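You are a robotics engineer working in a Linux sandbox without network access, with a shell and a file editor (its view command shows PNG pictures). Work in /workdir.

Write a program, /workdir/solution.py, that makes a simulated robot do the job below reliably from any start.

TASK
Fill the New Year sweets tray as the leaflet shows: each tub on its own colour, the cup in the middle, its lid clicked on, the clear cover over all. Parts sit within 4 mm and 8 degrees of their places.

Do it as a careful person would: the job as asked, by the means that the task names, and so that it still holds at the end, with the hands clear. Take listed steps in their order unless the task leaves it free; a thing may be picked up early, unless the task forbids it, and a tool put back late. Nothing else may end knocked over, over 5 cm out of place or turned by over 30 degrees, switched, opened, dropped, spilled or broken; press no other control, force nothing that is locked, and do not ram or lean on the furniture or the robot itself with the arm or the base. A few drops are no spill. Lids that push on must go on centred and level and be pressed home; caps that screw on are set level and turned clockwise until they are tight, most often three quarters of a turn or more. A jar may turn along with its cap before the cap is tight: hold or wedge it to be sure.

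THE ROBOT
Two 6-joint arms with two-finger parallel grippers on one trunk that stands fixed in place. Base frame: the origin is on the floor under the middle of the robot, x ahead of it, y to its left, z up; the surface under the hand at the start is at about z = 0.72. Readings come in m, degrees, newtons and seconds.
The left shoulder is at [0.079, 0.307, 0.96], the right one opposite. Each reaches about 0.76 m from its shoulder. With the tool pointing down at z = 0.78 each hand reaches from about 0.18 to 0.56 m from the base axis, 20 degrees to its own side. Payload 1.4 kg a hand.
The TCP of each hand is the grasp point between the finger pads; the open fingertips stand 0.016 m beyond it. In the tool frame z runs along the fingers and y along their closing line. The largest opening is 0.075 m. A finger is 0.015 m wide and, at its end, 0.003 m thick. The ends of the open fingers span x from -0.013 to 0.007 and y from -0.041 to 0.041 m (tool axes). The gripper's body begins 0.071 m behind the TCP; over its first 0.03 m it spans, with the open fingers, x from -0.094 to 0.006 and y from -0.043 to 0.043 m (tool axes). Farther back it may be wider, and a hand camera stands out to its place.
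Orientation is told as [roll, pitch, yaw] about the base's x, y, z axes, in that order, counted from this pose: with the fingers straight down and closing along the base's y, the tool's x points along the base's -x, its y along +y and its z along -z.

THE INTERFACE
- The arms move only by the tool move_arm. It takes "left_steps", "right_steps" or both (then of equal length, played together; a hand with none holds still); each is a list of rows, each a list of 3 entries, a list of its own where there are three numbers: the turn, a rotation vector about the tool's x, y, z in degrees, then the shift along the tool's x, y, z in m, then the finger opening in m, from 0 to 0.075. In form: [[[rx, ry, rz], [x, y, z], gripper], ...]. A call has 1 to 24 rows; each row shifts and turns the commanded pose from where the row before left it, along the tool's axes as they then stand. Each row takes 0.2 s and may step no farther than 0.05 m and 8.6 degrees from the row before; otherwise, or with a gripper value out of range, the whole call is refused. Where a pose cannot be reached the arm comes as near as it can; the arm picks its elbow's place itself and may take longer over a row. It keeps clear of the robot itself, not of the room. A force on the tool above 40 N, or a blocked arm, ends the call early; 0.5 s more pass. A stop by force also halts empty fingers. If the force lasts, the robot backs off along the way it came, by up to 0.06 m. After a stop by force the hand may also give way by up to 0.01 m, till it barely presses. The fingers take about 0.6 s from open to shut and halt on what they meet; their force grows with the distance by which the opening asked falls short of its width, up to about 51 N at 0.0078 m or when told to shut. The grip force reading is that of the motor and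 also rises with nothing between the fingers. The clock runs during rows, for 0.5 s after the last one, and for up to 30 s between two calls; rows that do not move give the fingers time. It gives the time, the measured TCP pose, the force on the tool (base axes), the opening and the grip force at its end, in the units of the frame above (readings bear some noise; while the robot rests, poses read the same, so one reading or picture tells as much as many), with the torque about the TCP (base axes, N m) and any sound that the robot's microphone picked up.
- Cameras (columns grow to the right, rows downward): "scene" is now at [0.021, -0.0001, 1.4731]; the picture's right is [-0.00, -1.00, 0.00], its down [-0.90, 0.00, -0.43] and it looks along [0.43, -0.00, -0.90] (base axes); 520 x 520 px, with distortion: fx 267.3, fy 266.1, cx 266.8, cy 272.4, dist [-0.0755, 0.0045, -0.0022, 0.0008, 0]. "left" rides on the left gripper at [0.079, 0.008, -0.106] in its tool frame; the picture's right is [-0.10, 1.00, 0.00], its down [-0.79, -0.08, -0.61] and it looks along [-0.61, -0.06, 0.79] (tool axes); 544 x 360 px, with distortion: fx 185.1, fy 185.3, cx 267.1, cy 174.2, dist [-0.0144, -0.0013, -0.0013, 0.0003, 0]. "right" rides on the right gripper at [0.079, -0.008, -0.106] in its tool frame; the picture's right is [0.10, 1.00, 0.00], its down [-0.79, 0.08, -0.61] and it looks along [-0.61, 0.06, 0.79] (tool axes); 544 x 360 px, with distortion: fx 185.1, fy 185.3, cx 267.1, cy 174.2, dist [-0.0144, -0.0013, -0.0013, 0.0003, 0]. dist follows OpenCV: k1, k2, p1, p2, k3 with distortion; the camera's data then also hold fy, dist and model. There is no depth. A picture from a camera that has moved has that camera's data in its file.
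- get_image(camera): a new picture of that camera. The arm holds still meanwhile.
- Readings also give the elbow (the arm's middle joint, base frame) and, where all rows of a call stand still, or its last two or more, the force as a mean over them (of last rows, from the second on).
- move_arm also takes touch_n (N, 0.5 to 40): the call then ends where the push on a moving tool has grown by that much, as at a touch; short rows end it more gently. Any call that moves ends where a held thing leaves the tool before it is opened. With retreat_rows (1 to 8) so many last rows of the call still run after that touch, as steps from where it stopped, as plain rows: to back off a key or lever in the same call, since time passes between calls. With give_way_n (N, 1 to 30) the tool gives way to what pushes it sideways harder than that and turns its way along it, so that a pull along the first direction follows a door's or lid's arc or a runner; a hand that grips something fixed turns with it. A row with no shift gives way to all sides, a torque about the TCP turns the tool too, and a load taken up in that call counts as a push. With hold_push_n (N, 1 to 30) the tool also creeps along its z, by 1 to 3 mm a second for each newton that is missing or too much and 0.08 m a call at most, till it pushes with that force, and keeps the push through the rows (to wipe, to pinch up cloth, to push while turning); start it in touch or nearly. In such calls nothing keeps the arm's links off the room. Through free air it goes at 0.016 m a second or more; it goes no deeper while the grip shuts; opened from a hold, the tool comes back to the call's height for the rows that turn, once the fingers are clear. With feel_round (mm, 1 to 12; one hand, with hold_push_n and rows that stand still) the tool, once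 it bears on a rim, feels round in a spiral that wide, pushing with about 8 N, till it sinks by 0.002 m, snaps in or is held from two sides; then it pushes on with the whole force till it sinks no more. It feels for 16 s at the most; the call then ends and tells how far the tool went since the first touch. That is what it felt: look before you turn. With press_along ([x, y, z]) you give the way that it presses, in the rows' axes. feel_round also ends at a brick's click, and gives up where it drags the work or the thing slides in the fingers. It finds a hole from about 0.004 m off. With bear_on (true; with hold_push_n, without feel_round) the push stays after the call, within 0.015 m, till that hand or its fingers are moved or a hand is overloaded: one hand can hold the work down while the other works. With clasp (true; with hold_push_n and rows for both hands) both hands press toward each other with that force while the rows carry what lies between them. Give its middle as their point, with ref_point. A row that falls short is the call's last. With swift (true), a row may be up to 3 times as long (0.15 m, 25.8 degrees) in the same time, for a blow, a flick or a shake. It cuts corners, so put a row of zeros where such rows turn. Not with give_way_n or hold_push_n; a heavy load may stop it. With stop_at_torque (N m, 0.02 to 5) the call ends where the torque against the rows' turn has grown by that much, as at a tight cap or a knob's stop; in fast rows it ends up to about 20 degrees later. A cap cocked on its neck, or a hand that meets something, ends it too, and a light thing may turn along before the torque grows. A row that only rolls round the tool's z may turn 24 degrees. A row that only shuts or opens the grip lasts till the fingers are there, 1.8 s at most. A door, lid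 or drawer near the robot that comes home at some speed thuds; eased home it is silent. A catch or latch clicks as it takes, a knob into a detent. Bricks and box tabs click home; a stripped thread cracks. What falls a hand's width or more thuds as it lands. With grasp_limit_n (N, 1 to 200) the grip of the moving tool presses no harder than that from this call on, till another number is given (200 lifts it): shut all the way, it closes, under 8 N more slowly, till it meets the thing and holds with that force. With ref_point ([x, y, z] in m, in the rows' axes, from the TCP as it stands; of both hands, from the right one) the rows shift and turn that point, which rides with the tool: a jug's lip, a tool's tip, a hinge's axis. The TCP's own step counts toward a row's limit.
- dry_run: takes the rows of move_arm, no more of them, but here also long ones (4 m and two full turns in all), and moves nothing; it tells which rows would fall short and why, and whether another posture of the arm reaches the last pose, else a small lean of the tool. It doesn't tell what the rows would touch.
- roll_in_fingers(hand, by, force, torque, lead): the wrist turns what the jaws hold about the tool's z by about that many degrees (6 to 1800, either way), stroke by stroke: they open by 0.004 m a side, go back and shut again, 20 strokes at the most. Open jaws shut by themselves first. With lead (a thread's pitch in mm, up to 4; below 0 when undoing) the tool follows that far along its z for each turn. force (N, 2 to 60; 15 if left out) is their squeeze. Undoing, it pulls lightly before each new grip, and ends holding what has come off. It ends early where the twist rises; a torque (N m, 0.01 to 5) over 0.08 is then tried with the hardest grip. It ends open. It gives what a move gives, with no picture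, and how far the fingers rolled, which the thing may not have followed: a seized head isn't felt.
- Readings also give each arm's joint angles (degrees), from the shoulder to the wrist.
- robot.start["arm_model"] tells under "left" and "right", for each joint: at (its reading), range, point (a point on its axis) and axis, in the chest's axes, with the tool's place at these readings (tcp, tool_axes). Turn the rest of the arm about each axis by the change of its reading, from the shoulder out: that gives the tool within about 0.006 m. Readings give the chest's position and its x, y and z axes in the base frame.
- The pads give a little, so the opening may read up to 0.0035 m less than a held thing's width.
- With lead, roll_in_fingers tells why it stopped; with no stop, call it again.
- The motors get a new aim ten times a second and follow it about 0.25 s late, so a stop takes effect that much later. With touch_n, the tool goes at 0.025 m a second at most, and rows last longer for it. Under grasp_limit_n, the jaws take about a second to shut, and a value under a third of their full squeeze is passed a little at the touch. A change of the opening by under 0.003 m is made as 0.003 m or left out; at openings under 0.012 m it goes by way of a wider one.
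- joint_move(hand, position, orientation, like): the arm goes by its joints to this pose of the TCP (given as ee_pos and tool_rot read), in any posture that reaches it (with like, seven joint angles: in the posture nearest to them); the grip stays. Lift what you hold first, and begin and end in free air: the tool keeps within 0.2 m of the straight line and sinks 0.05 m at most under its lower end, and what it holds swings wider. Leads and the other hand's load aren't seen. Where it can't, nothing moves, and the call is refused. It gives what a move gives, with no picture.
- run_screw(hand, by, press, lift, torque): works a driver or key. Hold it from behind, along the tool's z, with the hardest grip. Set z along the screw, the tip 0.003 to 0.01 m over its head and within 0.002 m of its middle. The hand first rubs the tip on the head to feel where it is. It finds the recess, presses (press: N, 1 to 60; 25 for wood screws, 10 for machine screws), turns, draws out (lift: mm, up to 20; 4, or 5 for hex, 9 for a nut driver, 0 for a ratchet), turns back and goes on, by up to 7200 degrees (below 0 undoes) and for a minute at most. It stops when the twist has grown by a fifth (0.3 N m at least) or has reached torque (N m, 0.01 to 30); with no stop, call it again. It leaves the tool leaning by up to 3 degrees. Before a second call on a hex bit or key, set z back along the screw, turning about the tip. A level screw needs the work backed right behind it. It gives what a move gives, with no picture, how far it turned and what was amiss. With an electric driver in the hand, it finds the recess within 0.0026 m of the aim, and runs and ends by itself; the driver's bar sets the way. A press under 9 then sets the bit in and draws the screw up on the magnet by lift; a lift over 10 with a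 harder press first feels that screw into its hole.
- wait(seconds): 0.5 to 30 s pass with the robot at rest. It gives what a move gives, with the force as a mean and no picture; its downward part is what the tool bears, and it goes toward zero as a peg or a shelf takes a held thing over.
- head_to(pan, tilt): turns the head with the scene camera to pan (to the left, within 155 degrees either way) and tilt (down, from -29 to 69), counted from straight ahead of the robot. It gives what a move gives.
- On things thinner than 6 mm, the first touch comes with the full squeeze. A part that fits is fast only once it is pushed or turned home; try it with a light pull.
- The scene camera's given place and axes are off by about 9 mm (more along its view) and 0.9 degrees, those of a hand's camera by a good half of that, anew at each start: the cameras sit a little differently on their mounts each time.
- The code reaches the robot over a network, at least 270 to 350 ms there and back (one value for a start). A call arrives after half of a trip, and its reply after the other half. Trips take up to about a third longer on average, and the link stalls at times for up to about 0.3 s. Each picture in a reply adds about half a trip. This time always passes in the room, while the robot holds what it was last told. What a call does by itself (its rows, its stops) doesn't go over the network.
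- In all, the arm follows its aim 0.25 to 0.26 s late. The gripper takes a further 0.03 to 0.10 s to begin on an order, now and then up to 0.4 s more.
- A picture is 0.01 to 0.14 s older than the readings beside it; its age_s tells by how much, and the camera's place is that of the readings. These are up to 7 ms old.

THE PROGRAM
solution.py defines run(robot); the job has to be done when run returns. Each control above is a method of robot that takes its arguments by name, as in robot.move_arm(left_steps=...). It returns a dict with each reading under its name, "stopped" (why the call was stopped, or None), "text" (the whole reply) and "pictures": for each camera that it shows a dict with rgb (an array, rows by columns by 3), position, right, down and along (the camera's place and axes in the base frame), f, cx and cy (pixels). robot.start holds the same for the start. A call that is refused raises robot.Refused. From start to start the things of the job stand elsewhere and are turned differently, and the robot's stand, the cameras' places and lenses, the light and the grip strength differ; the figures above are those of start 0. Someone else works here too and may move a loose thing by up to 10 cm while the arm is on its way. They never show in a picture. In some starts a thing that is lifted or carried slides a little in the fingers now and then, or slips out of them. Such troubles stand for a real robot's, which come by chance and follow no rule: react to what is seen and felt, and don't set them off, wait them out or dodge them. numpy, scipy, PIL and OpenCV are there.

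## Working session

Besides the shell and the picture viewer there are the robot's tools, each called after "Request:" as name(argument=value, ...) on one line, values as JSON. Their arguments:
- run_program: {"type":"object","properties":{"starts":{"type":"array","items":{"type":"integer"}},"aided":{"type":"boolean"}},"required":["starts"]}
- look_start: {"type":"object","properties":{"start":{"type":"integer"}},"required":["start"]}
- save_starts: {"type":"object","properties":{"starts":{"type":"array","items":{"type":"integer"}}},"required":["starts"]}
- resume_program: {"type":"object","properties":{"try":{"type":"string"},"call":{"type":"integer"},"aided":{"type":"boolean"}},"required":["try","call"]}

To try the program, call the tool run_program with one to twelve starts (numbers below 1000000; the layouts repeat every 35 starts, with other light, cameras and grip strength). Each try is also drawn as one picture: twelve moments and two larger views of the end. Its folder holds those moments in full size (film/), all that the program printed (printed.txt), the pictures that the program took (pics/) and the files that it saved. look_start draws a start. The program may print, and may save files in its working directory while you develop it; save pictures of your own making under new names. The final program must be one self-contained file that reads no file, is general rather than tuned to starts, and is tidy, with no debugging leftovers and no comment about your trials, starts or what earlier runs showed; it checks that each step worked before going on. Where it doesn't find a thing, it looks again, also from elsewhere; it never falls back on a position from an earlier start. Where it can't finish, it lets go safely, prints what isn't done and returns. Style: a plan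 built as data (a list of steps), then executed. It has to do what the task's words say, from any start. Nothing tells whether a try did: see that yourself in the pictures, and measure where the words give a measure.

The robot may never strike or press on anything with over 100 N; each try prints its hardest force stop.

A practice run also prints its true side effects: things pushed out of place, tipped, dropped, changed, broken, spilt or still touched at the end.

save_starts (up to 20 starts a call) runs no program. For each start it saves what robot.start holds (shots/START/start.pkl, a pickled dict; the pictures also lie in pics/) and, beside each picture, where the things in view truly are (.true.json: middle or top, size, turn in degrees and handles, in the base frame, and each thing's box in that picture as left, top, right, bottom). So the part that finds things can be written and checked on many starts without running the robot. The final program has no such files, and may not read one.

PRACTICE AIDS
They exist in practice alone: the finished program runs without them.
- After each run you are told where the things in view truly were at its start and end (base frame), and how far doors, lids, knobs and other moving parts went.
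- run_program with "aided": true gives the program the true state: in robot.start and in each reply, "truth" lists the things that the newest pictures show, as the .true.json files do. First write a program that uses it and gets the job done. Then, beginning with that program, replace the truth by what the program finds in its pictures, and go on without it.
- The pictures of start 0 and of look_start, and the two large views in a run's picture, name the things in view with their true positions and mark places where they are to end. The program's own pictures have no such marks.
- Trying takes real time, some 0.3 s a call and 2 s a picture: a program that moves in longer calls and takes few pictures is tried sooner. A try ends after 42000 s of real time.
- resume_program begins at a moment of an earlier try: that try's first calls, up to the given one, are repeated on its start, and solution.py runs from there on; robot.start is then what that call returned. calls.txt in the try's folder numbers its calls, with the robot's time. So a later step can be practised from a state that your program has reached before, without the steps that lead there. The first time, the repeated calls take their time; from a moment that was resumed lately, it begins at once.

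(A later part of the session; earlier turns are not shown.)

```bash
cd /workdir && cat src/e_table.py src/f_planner.py
```

```text
# ---------------------------------------------------------------- what is on the table

LAYER, LAYERS = 0.03, 10
SPOT_TINTS = {"green tub": (-0.16, -0.68, 0.04), "pink tub": (0.18, 0.02, 0.47), "orange tub": (0.35, -0.77, 0.08),
              "white tub": (0.04, -0.05, 0.55), "brown tub": (0.45, -0.33, -0.3), "yellow tub": (0.1, -0.63, 0.3)}


class Table:
    """The poses of the things, which of them are in their seats, and the room that other things take."""

    def __init__(self):
        self.poses, self.last = {}, {}  # where the things are, and where they were last
        self.seated, self.rejected = set(), set()  # those in their seats, and those that have to be set anew
        self.directions = {}
        self.room = np.ones((LAYERS + 1,) + CELLS.shape[:2])

    def parts(self, *skipped):
        return [(SHAPES[name], pose) for name, pose in self.poses.items() if name not in skipped]

    def blockers(self, *skipped):
        return solids_of(self.parts(*skipped))

    def blockers_of(self, name):
        """All that may hide the thing; what a lid or cover is to fit round does not."""
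        return self.blockers(name, {"lid": "cup", "cover": "tray"}.get(name))

    def forget(self, name):
        self.poses.pop(name, None)
        self.seated.discard(name)

    def seat(self, name):
        """The pose in which the thing is to end."""
        if name == "lid":
            return self.poses["cup"] @ shift(z=LID_SEAT)
        floor = self.poses["tray"] @ shift(z=TRAY_FLOOR)
        return floor @ turn("z", self.directions[name]) @ shift(SEAT_DISTANCE) if name in TUBS else floor

    def filled_tray(self):
        """The tray and what sits in it as one body, in the tray's frame."""
        into_tray = inverse(self.poses["tray"])
        return Assembly([(SHAPES[name], into_tray @ self.poses[name]) for name in ["tray", *sorted(self.seated)]])

    def put(self, name, pose):
        """Note a thing's pose; what sits in the tray moves with it."""
        if name == "tray" and name in self.poses:
            motion = pose @ inverse(self.poses[name])
            self.poses.update({rider: motion @ self.poses[rider] for rider in self.seated})
        self.poses[name] = pose
        self.last.update(self.poses)

    def note_if_seated(self, name):
        """Count a thing as seated if it has been seen close enough to its seat; it then stands level there."""
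        if name in self.rejected or (name == "lid" and "cup" not in self.seated):
            return
        off = inverse(self.seat(name)) @ self.poses[name]
        height, tilt = {"lid": (0.008, 8), "cover": (0.0035, 2.5)}.get(name, (0.0035, 5))
        if norm(off[:2, 3]) < 0.004 and off[2, 3] < height and tilt_of(off) < tilt and (
                name not in TUBS or abs(yaw_of(off)) < 7):
            self.put(name, self.seat(name) @ upright(off, 0))
            self.seated.add(name)

    def is_at_tray(self, pose):
        return norm(pose[:2, 3] - self.poses["tray"][:2, 3]) < TRAY.radius + 0.015

    def is_on_mat(self, pose):
        return pose[2, 3] < TABLE + 0.009 and tilt_of(pose) < 5 and not self.is_at_tray(pose)

    def footprints(self, name):
        """The cells on which the thing's middle cannot be, since a known thing stands there."""
        return np.any([norm(CELLS[..., :2] - pose[:2, 3], axis=-1) < 0.55 * (shape.radius + SHAPES[name].radius)
                       for shape, pose in self.parts(name)], 0)

    def read_spots(self, view):
        """Give each tub the compartment that shows its colour, as a spot or as the tub itself."""
        spots, tops = (np.median(view.tints(carried(self.poses["tray"], SPOTS[:, None] + disc(0.007, z))), 1)
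                       for z in (0, TUB.height))
        costs = np.array([norm(((tops - THINGS[name][1]) if name in self.seated else (spots - SPOT_TINTS[name]))
                               * [1, 0.8, 0.5], axis=1) for name in TUBS])
        tubs, places = linear_sum_assignment(costs)
        if np.median(costs[tubs, places]) > 0.3:
            raise Trouble("the colours in the tray cannot be told")
        self.directions = {TUBS[tub]: 30.0 + 60 * place for tub, place in zip(tubs, places)}

    def map_clutter(self, view):
        """Layer by layer, the signed distance from all that may stand where the view shows no mat."""
        bare = view.mat[0]
        known = ~unhidden(view.eye, CELLS, [planes @ inverse(pose) for shape, pose in self.parts()
                                            for planes in shape.planes])
        taken = ndimage.binary_opening(~bare & ~ndimage.binary_dilation(known, iterations=2), iterations=3)
        for layer in range(LAYERS):
            rays = CELLS + layer * LAYER * UP - view.eye
            taken &= ~bare[cell_index(view.eye + rays * (TABLE - view.eye[2]) / rays[..., 2:])]
            self.room[layer] = CELL * (ndimage.distance_transform_edt(~taken) - ndimage.distance_transform_edt(taken))

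    def gaps(self, points, skipped, reach):
        """For each set of points, its least distance from the known things, up to reach."""
        gaps = np.full(points.shape[:-1], reach)
        for shape, pose in self.parts(*skipped):
            near = ((np.abs(points[..., :2] - pose[:2, 3]) < shape.radius + reach).all(-1)
                    & (points[..., 2] < pose[2, 3] + shape.height + reach))
            local = carried(inverse(pose), points[near])
            for planes in shape.planes:
                gaps[near] = np.minimum(gaps[near], (local @ planes[:, :3].T + planes[:, 3]).max(-1))
        return gaps.min(-1)

    def crowding(self, points, skipped=(), margin=0.008):
        """The cost of each set of points: high where it meets a known thing, milder at the body and in the clutter."""
        gaps, to_body = self.gaps(points, skipped, margin), body_gaps(points) - margin
        layers = np.clip((points[..., 2] - TABLE - margin) // LAYER, 0, LAYERS).astype(int)
        room = self.room[(layers, *cell_index(points))].min(-1)
        collides = (gaps < 0) | (to_body < -0.025) | (points[..., 2].min(-1) < TABLE - 0.005)
        return (BLOCKED * collides + 4 * np.clip(1 - gaps / margin, 0, 3) ** 2
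                + np.clip((0.012 - to_body) / 0.007, 0, 6) ** 2 + np.clip((margin + 0.01 - room) / 0.004, 0, 25))


# ---------------------------------------------------------------- planning

BLOCKED, DETOUR = 100.0, 7.0  # the costs of a collision and of one more move
LEANS = span(-25, 50, 5)


@dataclass
class Move:
    """Take the thing, as it stands at start, with the tool at pick, and bring it to end."""
    kind: str  # "seat", "lift aside", "drag aside" or "way out"
    name: str
    hand: str
    start: np.ndarray
    pick: np.ndarray
    grip: np.ndarray  # the tool in the frame of the held thing
    end: np.ndarray  # in the frame of the seat, or of the base for a move aside
    cost: float


@cache
def grips(shape):
    """Tool poses in the thing's frame and their costs."""
    depth = min(shape.height - shape.hold, 0.012)
    flips = [0] if shape.is_round else [0, 180]
    poses = [standing(0, 0, shape.hold, flip) @ fingers_at(lean, depth) for flip in flips for lean in LEANS]
    return np.array(poses), np.tile(((LEANS - 8) / 22) ** 2 + (np.maximum(LEANS - 30, 0) / 8) ** 2, len(flips))


def spins(shape):
    """The turns that leave the thing looking the same."""
    return turn("z", span(0, 345, 15) if shape.is_round else [0.0])


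def tipped(angles, height):
    """Tilts across the closing line about a point at that height."""
    return shift(z=height) @ turn("y", angles) @ shift(z=-height)


def tool_costs(table, hand, tools, opening, skipped=()):
    """The cost of coming down to each of these tool poses from above."""
    costs = np.maximum(strain(hand, tools), strain(hand, shift(z=HOVER) @ tools))
    reachable = np.isfinite(costs)
    costs[reachable] += table.crowding(arm_points(hand, tools[reachable], hand_points(opening)), skipped)
    return costs


def loose_opening(shape):
    """How far the fingers open to let the thing go."""
    return shape.width + (0.005 if shape is CUP else 0.009)


def free_stands(table, name):
    """Poses on the bare mat, well apart from each other and from everything else, to put a thing aside."""
    shape = SHAPES[name]
    places = lattice(span(0.26, 0.5, 0.02), span(-0.3, 0.36, 0.02), [TABLE])
    room = np.minimum(table.gaps(places[:, None] + 0.005 * UP, [name], 0.2), table.room[(0, *cell_index(places))])
    chosen = []
    while room.max() > shape.radius + 0.012 and len(chosen) < 10:
        chosen.append(places[(np.minimum(room, shape.radius + 0.05) - 0.05 * norm(places - [0.36, 0, TABLE], axis=1)
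                              ).argmax()])
        room[norm(places - chosen[-1], axis=1) < 0.07] = 0
    yaws = [0.0] if shape.is_round else span(0, 340, 20)
    return np.array([standing(*place, yaw) for place in chosen for yaw in yaws]).reshape(-1, 4, 4)


class Options:
    """One hand's ways to take a thing and to seat it, for each cant of the fingers and each grip.

    Canted fingers reach farther but hold a tub badly, so beyond a slight cant they only drag it.
    """

    def __init__(self, table, arm, name, bungled):
        self.table, self.arm, self.name, self.shape = table, arm, name, SHAPES[name]
        shape, (level_grips, self.comfort) = self.shape, grips(self.shape)
        cants = np.array([0.0] if shape.is_round else [0, -7, 7, -13, 13, -18, 18, -24, 24])
        is_steep = np.abs(cants) > 7
        self.grips = (shift(z=-0.0015 * is_steep) @ tipped(cants, shape.hold))[:, None] @ level_grips
        self.carry_costs = np.where(is_steep, np.inf, (cants / 5) ** 2)[:, None]
        self.starts = table.poses[name] @ spins(shape)
        self.picks = self.starts[:, None, None] @ self.grips
        self.pick_costs = (tool_costs(table, arm.hand, self.picks, FULL_OPENING, [name]) + self.comfort
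                           + (cants[:, None] / 7) ** 2 + 0.01 * angle_between(self.picks, arm.pose)
                           + 2 * norm(self.starts[0, :3, 3] - arm.pose[:3, 3]))
        for pose in bungled:
            self.pick_costs += 3 * (angle_between(self.picks, pose) < 25) * is_near(pose, self.starts[0], 0.06, 360)
        tilts = np.array([0.0] if shape.is_round else [0, -4, 4, -8, 8, -12, 12])
        raised = shift(0.001 * (shape is TUB), 0, shape.width / 2 * np.sin(np.radians(np.abs(tilts))))
        self.ends = spins(shape) @ raised @ tipped(tilts, 0.006)
        tools = table.seat(name) @ self.ends[:, None, None] @ self.grips
        self.seat_costs = (tool_costs(table, arm.hand, tools, loose_opening(shape), [name])
                           + np.abs(tilts[:, None, None]) / 2)

    def stand_costs(self, stands):
        """For each stand, turn of the thing and grip, the cost of the tool being there."""
        tools = stands[:, None, None] @ spins(self.shape)[:, None] @ self.grips[0]
        return tool_costs(self.table, self.arm.hand, tools, FULL_OPENING, [self.name])

    def best(self, kind, ends, end_costs):
        """The cheapest move to one of these ends, whose costs are given by end, cant and grip."""
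        while True:
            totals = self.pick_costs.min(0) + end_costs + (0 if kind == "drag aside" else self.carry_costs)
            end, cant, grip = np.unravel_index(totals.argmin(), totals.shape)
            spin = self.pick_costs[:, cant, grip].argmin()
            if totals.min() >= BLOCKED or not self.arm.refuses(self.picks[spin, cant, grip]):
                return Move(kind, self.name, self.arm.hand, self.starts[spin], self.picks[spin, cant, grip],
                            self.grips[cant, grip], ends[end], totals.min())
            self.pick_costs[spin, cant, grip] = np.inf


def onward_costs(options, there, limit):
    """For each stand, the cost of seating the thing from it, if that is under the limit, or else of taking it up."""
    return DETOUR + np.min([(costs.min(1) + option.comfort + np.minimum(option.seat_costs[:, 0].min(0), limit)).min(1)
                            for option, costs in zip(options, there)], 0)


def lifts_aside(table, options, name, away_from=None):
    """Each hand's best move to a free stand: to seat the thing from there, or to clear the way to another."""
    stands = free_stands(table, name)
    if away_from is not None:
        stands = stands[norm(stands[:, :3, 3] - away_from[:3, 3], axis=1) > SHAPES[name].radius + 0.17]
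    if not len(stands):
        return []
    there = [option.stand_costs(stands) for option in options]
    onward = onward_costs(options, there, np.inf if away_from is None else 10)
    ends = (stands[:, None] @ spins(SHAPES[name])).reshape(-1, 4, 4)
    return [option.best("lift aside", ends, (costs + onward[:, None, None]).reshape(len(ends), 1, -1))
            for option, costs in zip(options, there)]


def drags_aside(table, options, name):
    """Each hand's best way to draw a tub over the mat to where it can be taken up."""
    steps = lattice(span(-0.12, 0.06, 0.02), span(-0.08, 0.08, 0.02), span(-40, 40, 20))
    dx, dy, yaw = np.multiply.outer(steps.T, span(0.25, 1, 0.25))
    ways = shift(dx, dy) @ table.poses[name] @ turn("z", yaw)
    costs = table.crowding(carried(ways, wedge("", 0, 0.015).points), [name]).max(1)
    costs += 15 * norm(steps[:, :2], axis=1) + (steps[:, 2] / 30) ** 2
    ways, costs = ways[costs < 20], costs[costs < 20]
    if not len(ways):
        return []
    regrip = DETOUR + 3 + min((option.seat_costs[:, 0] + option.comfort).min() for option in options)
    costs += onward_costs(options, [option.stand_costs(ways[:, -1]) for option in options], regrip)
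    moves = []
    for option in options:
        handy = option.pick_costs[0] < np.sort(option.pick_costs, None)[20]
        along = np.full((len(ways), *handy.shape), np.inf)
        along[:, handy] = tool_costs(table, option.arm.hand, ways[:, 1::2, None] @ option.grips[handy], FULL_OPENING,
                                     [name]).mean(1)
        moves.append(option.best("drag aside", ways[:, -1], along / 2 + costs[:, None, None]))
    return moves


def cheapest(moves):
    return min(moves, key=lambda move: move.cost)


def next_move(table, arms, name, bungled):
    """The move that brings the thing to its seat, or on its way, or clears a neighbour out of the way."""
    options = [Options(table, arm, name, bungled) for arm in arms]
    move = cheapest([option.best("seat", option.ends, option.seat_costs) for option in options])
    if move.cost > DETOUR + 3:
        move = cheapest([move] + lifts_aside(table, options, name))
    if move.cost > DETOUR + 8 and name in TUBS and table.is_on_mat(table.poses[name]):
        move = cheapest([move] + drags_aside(table, options, name))
    here = table.poses[name]
    apart = {other: norm(pose[:3, 3] - here[:3, 3]) - SHAPES[other].radius for other, pose in table.poses.items()
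             if other not in {name, "tray", *table.seated}}
    for other in sorted(apart, key=apart.get):
        if move.cost >= BLOCKED / 2 and apart[other] < 0.1:
            options = [Options(table, arm, other, bungled) for arm in arms]
            move = cheapest([move] + lifts_aside(table, options, other, away_from=here))
    if move.cost >= BLOCKED:
        raise Trouble(f"no hand can bring the {name} to its place")
    return move


def way_out(table, move, tool):
    """The move that sets a held thing down on the handiest free stand."""
    ends = (free_stands(table, move.name)[:, None] @ spins(SHAPES[move.name])).reshape(-1, 4, 4)
    ends = np.concatenate([ends, move.start[None]])
    tools = ends @ move.grip
    costs = (tool_costs(table, move.hand, tools, FULL_OPENING, [move.name]) + 0.01 * angle_between(tools, tool)
             + 5 * norm(tools[:, :3, 3] - tool[:3, 3], axis=1) + tilt_of(ends))
    return replace(move, kind="way out", end=ends[costs.argmin()])


def press_pose(table, arms):
    """The arm and the pose in which its shut fingertips touch the middle of the lid."""
    top = shift(*table.poses["lid"][:3, 3]) @ shift(z=LID.height)
    tools = top @ spins(LID)[:, None] @ np.array([fingers_at(lean, 0.002) for lean in LEANS])
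    costs = np.array([tool_costs(table, arm.hand, tools, 0.0, ["lid"]) + (LEANS / 15) ** 2
                      + 0.01 * angle_between(tools, arm.pose) + 2 * norm(top[:3, 3] - arm.pose[:3, 3])
                      for arm in arms])
    if costs.min() >= BLOCKED:
        raise Trouble("no hand reaches the lid")
    which, spin, lean = np.unravel_index(costs.argmin(), costs.shape)
    return arms[which], tools[spin, lean]


def attitude(hand, pose):
    """Roll, pitch and yaw of the tool, the yaw counted the way that the wrist has to turn."""
    yaw, pitch, roll = Rotation.from_matrix((pose @ DOWN)[:3, :3]).as_euler("ZYX", degrees=True)
    joints = joint_angles(hand, pose)[0]
    wound = joints[0] - joints[5]
    return np.array([roll, pitch, wound + wrapped(yaw - wound)])


def routes(table, hand, start, end, points):
    """Ways across from above start to above end, the best first: low, straight and with room for these points."""
    first, last = attitude(hand, start), attitude(hand, end)
    count = int(max(norm(end[:3, 3] - start[:3, 3]) / 0.022, norm(last - first) / 6)) + 3
    share = np.linspace(0, 1, count)[:, None]
    roll, pitch, yaw = (first + share * (last - first)).T
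    tools = turn("z", yaw) @ turn("y", pitch) @ turn("x", roll) @ DOWN
    inward = unit((shoulder(hand) - (start + end)[:3, 3] / 2) * [1, 1, 0])
    lowest, ways = min(start[2, 3], end[2, 3]), []
    for lift, hump, bow in product((0, 0.012, 0.025, 0.04, 0.06, 0.09, 0.13), (0, 0.05),
                                   (-0.12, -0.07, -0.03, 0, 0.02, 0.05, 0.1)):
        a, b = (np.maximum(pose[:3, 3], [-1, -1, lowest + lift]) for pose in (start, end))
        way = shift(*(a + share * (b - a) + np.sin(np.pi * share) * (bow * inward + hump * UP)).T) @ tools
        costs = np.minimum(strain(hand, way), 60) / 2 + table.crowding(arm_points(hand, way, points), margin=0.016)
        ways.append((costs.max() / 4 + costs.sum() / 8 + 20 * lift + 12 * hump + 8 * abs(bow), way))
    return [way for _, way in sorted(ways, key=lambda entry: entry[0])]


def viewpoints(table, hand, place, distances):
    """Tool poses from which the hand's camera sees the place, and their costs."""
    yaw, lean, cant, distance = lattice(span(-135, 135, 15), span(-15, 30, 15), (-20, 0, 20), distances).T
    tools = shift(*place) @ turn("z", yaw) @ turn("y", -lean) @ turn("x", cant) @ DOWN @ shift(0.015, 0, -distance)
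    points = arm_points(hand, tools, hand_points(FULL_OPENING))
    return tools, strain(hand, tools) + table.crowding(points, margin=0.04)


def lookout(table, arms, place, bungled):
    """The arm and the pose for a look down on the place."""
    choices = []
    for arm in arms:
        tools, costs = viewpoints(table, arm.hand, place, [0.08, 0.12])
        costs += (tilt_of(tools @ DOWN) / 15) ** 2 + 0.01 * angle_between(tools, arm.pose) + 20 * tools[:, 2, 3]
        costs += sum(3 * (angle_between(tools, pose) < 40) * is_near(pose, shift(*place), 0.15, 360) for pose in bungled)
        choices.append((costs.min() + 2 * norm(place - arm.pose[:3, 3]), arm, tools[costs.argmin()]))
    return min(choices, key=lambda choice: choice[0])[1:]


def calibration_poses(table, hand, count=6):
    """Reachable tool poses that look at the tray, as unlike each other as may be."""
    tools, costs = viewpoints(table, hand, table.poses["tray"][:3, 3], [0.125, 0.18])
    tools = tools[costs <= np.sort(costs)[4 * count] + 1]
    joints = joint_angles(hand, tools)[0] * [3, 2, 1, 2, 2, 1]
    chosen = [norm(joints - joints.mean(0), axis=1).argmin()]
    while len(chosen) < count:
        chosen.append(norm(joints[:, None] - joints[chosen], axis=2).min(1).argmax())
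    return tools[[chosen[0], *sorted(chosen[1:], key=lambda index: joints[index, 5])]]
```

```bash
cd /workdir && cat src/g_job.py; cat devtail.py
```

```text
# ---------------------------------------------------------------- the job

LOOKOUTS = lattice([0.3, 0.48], [-0.1, 0.1, -0.3, 0.3])


class Job:
    """The steps of the plan, and the skills of which they are made."""

    def __init__(self, robot):
        self.robot = robot
        self.arms = {hand: Arm(robot, hand) for hand in SIDE}
        self.table = Table()
        self.head_error = shift()
        self.is_calibrated = False
        self.held = None  # the move under way, from the grip to the release
        self.bungled = []  # tool poses of looks and picks that have led nowhere
        self.doubts = defaultdict(float)  # for each thing and cell, how often a closer look has not shown it there
        robot.head_to(pan=0, tilt=62)

    def is_done(self, action, name):
        has_clicked = any(arm.has_heard_snap for arm in self.arms.values())
        return {"calibrate": self.is_calibrated, "place": name in self.table.seated,
                "click": has_clicked and name in self.table.seated}[action]

    # getting about

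    def travel(self, arm, pose):
        """Up if need be, across and down to the pose, with the other arm out of the way."""
        for other in self.arms.values():
            if other is not arm and pose is not arm.home:
                self.park(other)
        points = hand_points(max(arm.opening, 0))
        if self.held and self.held.hand == arm.hand:
            points = np.vstack([points, carried(inverse(self.held.grip), SHAPES[self.held.name].corners)])
        ways = routes(self.table, arm.hand, arm.pose, pose, points)
        way = next(filter(arm.can_follow, ways[:10]), ways[0])
        arm.settle(way[0], 0.004)
        if not arm.follow(way[1:]) and not is_near(arm.pose, way[-1], 0.04, 20):
            raise Trouble(f"the {arm.hand} hand is stuck on its way")
        arm.settle(way[-1], 0.004)
        if arm.settle(pose, 0.002) > 0.02:
            raise Trouble(f"the {arm.hand} hand does not get where it should")

    def park(self, arm):
        if not is_near(arm.pose, arm.home, 0.05, 15):
            self.travel(arm, arm.home)

    # looking from the head

    def overview(self):
        view = View(self.robot.get_image(camera="scene")["pictures"]["scene"])
        view.pose = view.pose @ self.head_error
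        return view

    def survey(self):
        """With the arms parked, check where everything is."""
        for arm in self.arms.values():
            self.park(arm)
        table, view = self.table, self.overview()
        self.track_tray(view)
        missed = [name for name in list(THINGS)[1:] if self.is_calibrated and not self.track(view, name)]
        for name in set(missed) - table.seated:
            table.forget(name)
        for name in sorted(missed, key=lambda name: name in table.seated):
            handicaps = table.footprints(name) + 0.15 * (self.doubts[name] + (name in table.seated))
            pose = discover(view, name, table.blockers(name, "tray"), handicaps)
            if pose is not None:
                table.forget(name)
                table.put(name, pose)
        table.map_clutter(view)

    def track_tray(self, view):
        table = self.table
        if "tray" in table.poses:
            tray, blockers = table.filled_tray(), table.blockers("tray", *table.seated)
            pose = search(view, tray, table.poses["tray"], 0.012, 0.002, blockers=blockers)
            if scores(view, tray, pose[None], blockers)[0] > 0.35:
                return
        pose, places = discover(view, "tray"), list(LOOKOUTS)
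        while pose is None and places:
            pose = discover(self.look_for("tray", places.pop()), "tray")
        if pose is None:
            raise Trouble("the tray is nowhere to be seen")
        table.put("tray", pose)
        table.read_spots(view)
        table.poses.update({name: table.seat(name) for name in THINGS if name in table.seated})

    def track(self, view, name):
        """Follow a known thing in the head's view. Returns whether it is still there."""
        table, shape = self.table, SHAPES[name]
        if name not in table.poses:
            return False
        if name in table.seated:
            face = carried(table.poses[name], shape.face)
            covered = "cover" in table.seated - {name} or not view.shows(face, table.blockers(name)).any()
            return covered or tint_errors(name, np.median(view.tints(face), 0)) < 1.5
        blockers = table.blockers(name, "tray")
        pose = search(view, shape, table.poses[name], 0.01, 0.002, blockers=blockers)
        if merit(view, name, pose, blockers) < shape.least_merit:
            return False
        if table.is_on_mat(pose):
            table.put(name, pose)
        return True

    # looking from a hand

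    def look_for(self, name, place):
        top = np.array([*place, TABLE + max(SHAPES[name].height, 0.04)])
        arm, tool = lookout(self.table, self.arms.values(), top, self.bungled)
        self.bungled.append(tool)
        self.travel(arm, tool)
        return arm.look()

    def seek(self, name):
        """Look with the hands for a thing that does not stand plainly on the mat, first where it was last."""
        known = [self.table.last[each][:2, 3] for each in (name, "tray") if each in self.table.last]
        if not any(self.inspect(self.look_for(name, place), name) for place in [*known, *LOOKOUTS]):
            self.doubts.pop(name, None)
            raise Trouble(f"the {name} is nowhere to be seen")

    def inspect(self, view, name):
        """Find a thing in this view, where it was last or else anywhere. Returns whether it has been found."""
        table = self.table
        at_tray = name in table.last and table.is_at_tray(table.last[name]) and view.shows(
            carried(table.poses["tray"], TRAY.face)).mean() > 0.3
        if at_tray:
            self.measure_tray(view)
        is_found = name in table.last and self.measure(view, name, table.last[name])
        if not is_found:
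            table.forget(name)
            handicaps = 2 * np.maximum(norm((CELLS - view.tool[:3, 3])[..., :2], axis=-1) - 0.1, 0)
            pose = discover(view, name, table.blockers_of(name), handicaps, heights=(0, 0.02, 0.04))
            is_found = pose is not None and self.measure(view, name, pose)
        if is_found and at_tray:
            table.note_if_seated(name)
        return is_found

    def measure(self, view, name, guess):
        """Refine the pose of a thing that is about at this guess. Returns whether the view shows it there."""
        table, shape = self.table, SHAPES[name]
        on_mat, blockers = table.is_on_mat(guess), table.blockers_of(name)
        pose = search(view, shape, upright(guess, TABLE) if on_mat else guess, 0.012, 0.002,
                      [0] if shape.is_round else (-8, 0, 8), [0] if on_mat else (0, 0.004, 0.008, 0.012), blockers)
        pose, agreement = fit(view, shape, pose, UPRIGHT if on_mat else ANYHOW, blockers)
        if agreement > shape.least_agreement:
            table.put(name, pose)
        return agreement > shape.least_agreement

    def measure_tray(self, view, blockers=()):
        table = self.table
        tray, blockers = table.filled_tray(), [*blockers, *table.blockers("tray", *table.seated)]
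        for reach, step, yaws in ((0.012, 0.002, (-3, 0, 3)), (0.036, 0.003, span(-9, 9, 3))):
            pose = search(view, tray, upright(table.poses["tray"], TABLE), reach, step, yaws, blockers=blockers)
            pose, agreement = fit(view, tray, pose, (0.005, 0.005, 0.002, 0.5, 0.5, 3), blockers)
            if agreement > 0.45:
                return table.put("tray", pose)
        raise Trouble("the tray is not where it was")

    def measure_grip(self, view):
        """See how the thing sits between the pads: it may have slid or swung, but that is less likely."""
        move, shape = self.held, SHAPES[self.held.name]
        squeeze = min(self.arms[move.hand].opening / shape.width, 1) if shape is TUB else 1
        squeezed = Assembly([(shape, np.diag([squeeze, 1, 1, 1]))])
        y, z, swing = lattice(span(-0.012, 0.012, 0.001), span(-0.009, 0.005, 0.001), span(-8, 8, 4)).T
        poses = view.tool @ inverse(move.grip) @ shift(0, y, z + shape.hold) @ turn("x", swing) @ shift(z=-shape.hold)
        oddness = np.minimum(norm([y / 0.0025, z / 0.001, swing / 2], axis=0), 4)
        pose = poses[np.argmax(scores(view, squeezed, poses, slack=0.3) - 0.05 * oddness)]
        pose, agreement = fit(view, squeezed, pose, HELD, reaches=(2, 2))
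        if agreement < 0.35:
            raise Trouble(f"the {move.name} does not sit well in the fingers")
        move.grip = inverse(pose) @ view.tool
        return pose

    # handling

    def aim(self, name):
        """Hover over the thing to be moved and look, until the look confirms the plan. Returns the move, if any."""
        table, arms = self.table, self.arms.values()
        try:
            move = next_move(table, arms, name, self.bungled)
        except Trouble:  # the head's sighting may have been too rough
            self.seek(name)
            move = next_move(table, arms, name, self.bungled)
        for _ in range(5):
            arm, planned = self.arms[move.hand], move
            self.bungled.append(move.pick)
            self.travel(arm, shift(z=HOVER) @ move.pick)
            view = arm.look()
            if not self.inspect(view, move.name):
                self.doubts[move.name] += norm(CELLS - move.start[:3, 3], axis=-1) < 0.03
                raise Trouble(f"the {move.name} is not where it was seen")
            self.bungled.pop()
            if name in table.seated:
                return None
            for other in sorted(table.poses.keys() - table.seated - {"tray", move.name}):
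                pose = table.poses[other]
                if is_near(pose, move.pick, 0.16, 360) and view.shows(carried(pose, SHAPES[other].face)).all():
                    self.measure(view, other, pose)
            move = next_move(table, arms, name, self.bungled)
            if (move.name, move.hand) == (planned.name, planned.hand) and is_near(move.pick, planned.pick, 0.015, 25):
                return move
        raise Trouble(f"the {name} is seen in a new place at each look")

    def pick_up(self, move):
        arm, shape = self.arms[move.hand], SHAPES[move.name]
        arm.settle(shift(z=HOVER) @ move.pick)
        if arm.sink(move.pick) > 0.004:
            raise Trouble(f"the fingers do not get down beside the {move.name}")
        arm.grip(0, shape.force)
        if not arm.holds(shape):
            raise Trouble(f"the grip has missed the {move.name}")
        self.table.forget(move.name)
        self.table.rejected.discard(move.name)
        grip = move.grip @ inverse(move.pick) @ arm.pose
        self.held = replace(move, grip=shift(move.grip[0, 3] - grip[0, 3]) @ grip)  # the pads have centred it

    def bring_aside(self):
        move, arm = self.held, self.arms[self.held.hand]
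        if move.kind == "drag aside":
            arm.follow([move.end @ move.grip], stride=0.012)
        else:
            arm.rise(0.025)
            self.travel(arm, shift(z=0.03) @ move.end @ move.grip)
        self.put_down()

    def put_down(self):
        """Lower the held thing until it stands, and let it go."""
        arm, grip = self.arms[self.held.hand], self.held.grip
        pose = upright(arm.pose @ inverse(grip), TABLE)
        arm.sink(shift(z=-0.002) @ pose @ grip, push=0.01)
        self.release(pose, FULL_OPENING)

    def bring_to_seat(self):
        """Carry the held thing over its seat, line it up by eye, lower it and let it go."""
        table, move = self.table, self.held
        arm, shape = self.arms[move.hand], SHAPES[move.name]
        highest = max(table.poses[name][2, 3] + SHAPES[name].height for name in ["tray", *table.seated])
        height = max(0.03, highest + 0.012 - table.seat(move.name)[2, 3])
        arm.rise(0.025)
        self.travel(arm, shift(z=height) @ table.seat(move.name) @ move.end @ move.grip)
        view = arm.look()
        self.measure_tray(view, solids_of([(shape, self.measure_grip(view))]))
        target = table.seat(move.name) @ move.end @ move.grip
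        arm.settle(shift(z=height) @ target, 0.002, passes=2)
        if arm.sink(target) > 0.015:
            raise Trouble(f"the {move.name} does not go down into its place")
        self.release(table.seat(move.name), loose_opening(shape))

    def release(self, pose, opening):
        move, self.held = self.held, None
        arm = self.arms[move.hand]
        self.table.put(move.name, pose)
        arm.grip(opening)
        arm.rise(HOVER)
        arm.grip(FULL_OPENING)

    def let_go(self):
        """After trouble: put down what is still held, open the hands and lift them clear."""
        if self.held:
            move, arm = self.held, self.arms[self.held.hand]
            arm.wait()
            if not arm.holds(SHAPES[move.name]):
                self.table.last[move.name], self.held = upright(arm.pose @ inverse(move.grip), TABLE), None
            elif move.kind in ("drag aside", "way out"):
                self.put_down()
            else:
                self.held = way_out(self.table, move, arm.pose)
                self.bring_aside()
        for arm in self.arms.values():
            if arm.opening > 0.01:
                arm.grip(arm.opening + 0.01)
            if arm.pose[2, 3] < TABLE + 0.1:
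                arm.rise(HOVER)
            arm.grip(FULL_OPENING)

    # the steps

    def calibrate(self, name):
        """Find the errors of both arms and all cameras from views of the empty tray."""
        table, arms, rough = self.table, list(self.arms.values()), self.table.poses[name]
        for arm in arms:
            arm.sightings = []
        for arm in arms:
            views = []
            for tool in calibration_poses(table, arm.hand):
                self.travel(arm, tool)
                views.append(view := arm.look())
                reach, step = (0.024, 0.004) if arm.sightings else (0.06, 0.006)
                pose = search(view, TRAY, table.poses[name], reach, step, (-5, 0, 5), (-2 * step, 0, 2 * step))
                pose, _ = fit(view, TRAY, pose, (0.01, 0.01, 0.01, 3, 3, 5), reaches=(8, 6, 4))
                pose, agreement = fit(view, TRAY, pose, (0.01, 0.01, 0.01, 3, 3, 5), reaches=(3, 2, 2))
                if agreement > 0.6:
                    arm.sightings.append((joint_angles(arm.hand, view.reading)[0], inverse(view.pose) @ pose))
                    table.poses[name], _ = solve_errors(arms, upright(rough, TABLE))
            if len(arm.sightings) < 4:
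                raise Trouble(f"the {arm.hand} camera does not show the tray clearly")
            arm.find_fingers(views)
            table.poses[name], worst = solve_errors(arms, upright(rough, TABLE))
            if worst > 8:
                raise Trouble("the tray has moved during the calibration")
            self.park(arm)
        view = self.overview()
        seen = search(view, TRAY, table.poses[name], 0.048, 0.004, (-2, 2))
        seen, agreement = fit(view, TRAY, seen, (0.01, 0.01, 0.012, 0.7, 0.7, 1.5))
        if agreement < 0.5:
            raise Trouble("the head does not show the tray clearly")
        self.head_error = self.head_error @ inverse(view.pose) @ table.poses[name] @ inverse(seen) @ view.pose
        self.is_calibrated = True

    def place(self, name):
        """Make the next move that brings the thing to its seat, and look whether it is there."""
        table = self.table
        if name not in table.poses or not table.is_on_mat(table.poses[name]):
            self.seek(name)
        move = None if name in table.seated else self.aim(name)
        if move is None:
            return
        self.bungled.append(move.pick)
        self.pick_up(move)
        if move.kind == "seat":
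            self.bring_to_seat()
        else:
            self.bring_aside()
        if not self.inspect(self.arms[move.hand].look(), move.name):
            raise Trouble(f"the {move.name} is not where it was set down")
        if move.kind == "seat" and name not in table.seated:
            raise Trouble(f"the {name} does not sit right")
        self.bungled.pop()

    def click(self, name):
        """Press the lid home with the shut fingertips."""
        arm, tool = press_pose(self.table, list(self.arms.values()))
        arm.grip(0)
        self.travel(arm, shift(z=0.03) @ tool)
        arm.sink(shift(z=0.002) @ tool)
        with suppress(Trouble):  # a stop by force only ends the press
            for _ in range(12):
                if not arm.has_heard_snap:
                    arm.follow([shift(z=arm.pose[2, 3] - tool[2, 3] - 0.006) @ tool])
        arm.settle(shift(z=HOVER) @ tool, passes=6)
        arm.grip(FULL_OPENING)
        if not arm.has_heard_snap:
            self.table.seated.remove(name)
            self.table.rejected.add(name)
            raise Trouble("the lid has not clicked on")


PLAN = [("calibrate", "tray"),
        *[("place", tub) for tub in TUBS],
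        ("place", "cup"),
        ("place", "lid"),
        ("click", "lid"),
        ("place", "cover")]
PATIENCE = 12


def run(robot):
    job, attempts, step = Job(robot), Counter(), PLAN[0]
    while step and attempts[step] < PATIENCE + 2:
        try:
            job.let_go()
            job.survey()
            step = next((step for step in PLAN if not job.is_done(*step)), None)
            if step and attempts[step] >= PATIENCE:
                break
            if step:
                getattr(job, step[0])(step[1])
        except (Trouble, robot.Refused, LookupError, ValueError) as trouble:
            print(f"{' '.join(step)}: {trouble}")
        attempts[step] += 1
    for step in PLAN:
        if not job.is_done(*step):
            print("not done:", *step)


# ================================================================ DEV TAIL
import pickle as _pk, time as _tm, traceback as _tb, sys as _sys
_NAMES={'pumpkin seed tub':'green tub','coconut ribbon tub':'pink tub','candied kumquat tub':'orange tub','lotus seed tub':'white tub','candied tamarind tub':'brown tub','candied ginger tub':'yellow tub','melon seed cup':'cup','gold cup lid':'lid','clear tray cover':'cover','lacquer sweets tray':'tray'}
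_LOG=[]; _TXT=[]; _TRUE={}; _J=[]
def _say(*a): _TXT.append(f'[{len(_LOG)}] '+' '.join(str(x) for x in a))
def _mm(v): return np.round(np.array(v)*1e3,1).tolist()
def _p6(d): return np.round(d*[1e3,1e3,1e3,1,1,1],1).tolist()
class _Rec:
    def __init__(s,r): s._r=r; s.start=r.start; s.Refused=r.Refused
    def __getattr__(s,n):
        def f(**k):
            r=getattr(s._r,n)(**k); _LOG.append((n,k,dict(r)))
            for t in r.get('truth') or []:
                if t['name'] in _NAMES and n=='get_image': _TRUE[_NAMES[t['name']]]=t
            x={a:b for a,b in r.items() if 'out of reach' in a or 'short' in a or a=='heard' or (a=='stopped' and b)}
            if x: _say('   !!',str(x)[:300])
            return r
        return f
def _vs(name,pose):
    t=_TRUE.get(name)
    if not t: return f'at {_mm(pose[:3,3])} yaw {yaw_of(pose):.0f} tilt {tilt_of(pose):.1f}'
    c=carried(pose,np.array([[0,0,SHAPES[name].height/2]]))[0]
    y=wrapped(yaw_of(pose)-t['yaw']-90*(name=='tray')) if name in TUBS+['tray'] else 0
    return f"err {_mm(c-t['centre'])} yaw {y:.1f} tilt {tilt_of(pose):.1f}/{t.get('tilt')} true {t['centre']} {t['yaw']}"
def _wrap(owner,name,after):
    get=(lambda:globals()[name]) if owner is None else (lambda:getattr(owner,name)); f=get()
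    def g(*a,**k):
        r=f(*a,**k); after(r,*a,**k); return r
    if owner is None: globals()[name]=g
    else: setattr(owner,name,g)
_AG=[0]; _SC=[0]
_wrap(None,'scores',lambda r,*a,**k:len(r)==2 and _SC.__setitem__(0,r.round(2).tolist()))
_wrap(None,'fit',lambda r,*a,**k:_AG.__setitem__(0,round(r[1],2)))
def _desc(m): return f"{m.name} {m.kind} {m.hand} lean {np.degrees(np.arctan2(-m.grip[2,0],-m.grip[2,2])):.0f} cant {np.degrees(np.arcsin(m.pick[2,1])):.0f} tilt {tilt_of(m.end):.0f} cost {m.cost:.1f} pick {_mm(m.pick[:3,3])} q {joint_angles(m.hand,m.pick)[0].round().tolist()}"
_wrap(None,'next_move',lambda r,*a:_say('plan',_desc(r)))
_wrap(None,'discover',lambda r,v,n,*a,**k:_say(' discover',n,None if r is None else _vs(n,r)))
_wrap(None,'solve_errors',lambda r,arms,t:_say(' cal ag',_AG[0],'worst',round(r[1],1),_vs('tray',r[0])))
_wrap(Job,'calibrate',lambda r,j,n:[_say('errors',a.hand,a.errors[:6].round(2).tolist(),_p6(a.errors[6:])) for a in j.arms.values()]+[_say('head',_p6(difference(j.head_error,shift())),j.table.directions)])
_wrap(Job,'measure',lambda r,j,v,n,g:n in j.table.last and _say(' measure',n,r,_AG[0],_vs(n,j.table.last[n]),'off '+str(_p6(difference(inverse(j.table.seat(n))@j.table.last[n],shift()))) if (n!='lid' or 'cup' in j.table.poses) and is_near(j.table.seat(n),j.table.last[n],0.03,360) else ''))
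_wrap(Job,'measure_tray',lambda r,j,*a:_say(' tray',_AG[0],_vs('tray',j.table.poses['tray'])))
def _mg(f):
    def g(j,v):
        g0=j.held.grip; r=f(j,v); _say(' grip',_AG[0],_vs(j.held.name,r),'slid',_p6(difference(g0@inverse(j.held.grip),shift()))); return r
    return g
Job.measure_grip=_mg(Job.measure_grip)
def _st(f):
    def g(a,pose,tolerance=0.003,passes=4):
        n=len(_LOG); r=f(a,pose,tolerance,passes)
        if tolerance<0.0015 or r>0.008: _say('   settle',tolerance,len(_LOG)-n,_p6(difference(a.pose,pose)))
        return r
    return g
Arm.settle=_st(Arm.settle)
_wrap(Arm,'sink',lambda r,a,p,**k:_say('   sink',_p6(difference(a.pose,p)),a.reply[a.hand+'_contact_force']))
_wrap(Arm,'grip',lambda r,a,o,*f:o==0 and _say('   shut',a.opening,a.reply[a.hand+'_grip_force']))
_wrap(Job,'survey',lambda r,j:(_J.append(j),_say('== survey t',_LOG[-1][2].get('t'),'cpu',round(_tm.process_time()),'seated',len(j.table.seated),'missing',[n for n in THINGS if n not in j.table.poses])))
_wrap(Job,'look_for',lambda r,j,n,p:_say(' look_for',n,_mm(p)))
_print=print
def print(*a): _say('PRINT',*a); _print(*[str(x)[:160] for x in a])
_run=run
def run(robot):
    try: _run(_Rec(robot))
    except Exception: _say(_tb.format_exc()); _print(_tb.format_exc()[-700:])
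    finally:
        if type(robot).__name__=='Replay': _print('\n'.join(_TXT[-robot.replay:]))
        else:
            open('log.txt','w').write('\n'.join(_TXT)+'\n'); _pk.dump((dict(robot.start),_LOG),open('log.pkl','wb'))
```

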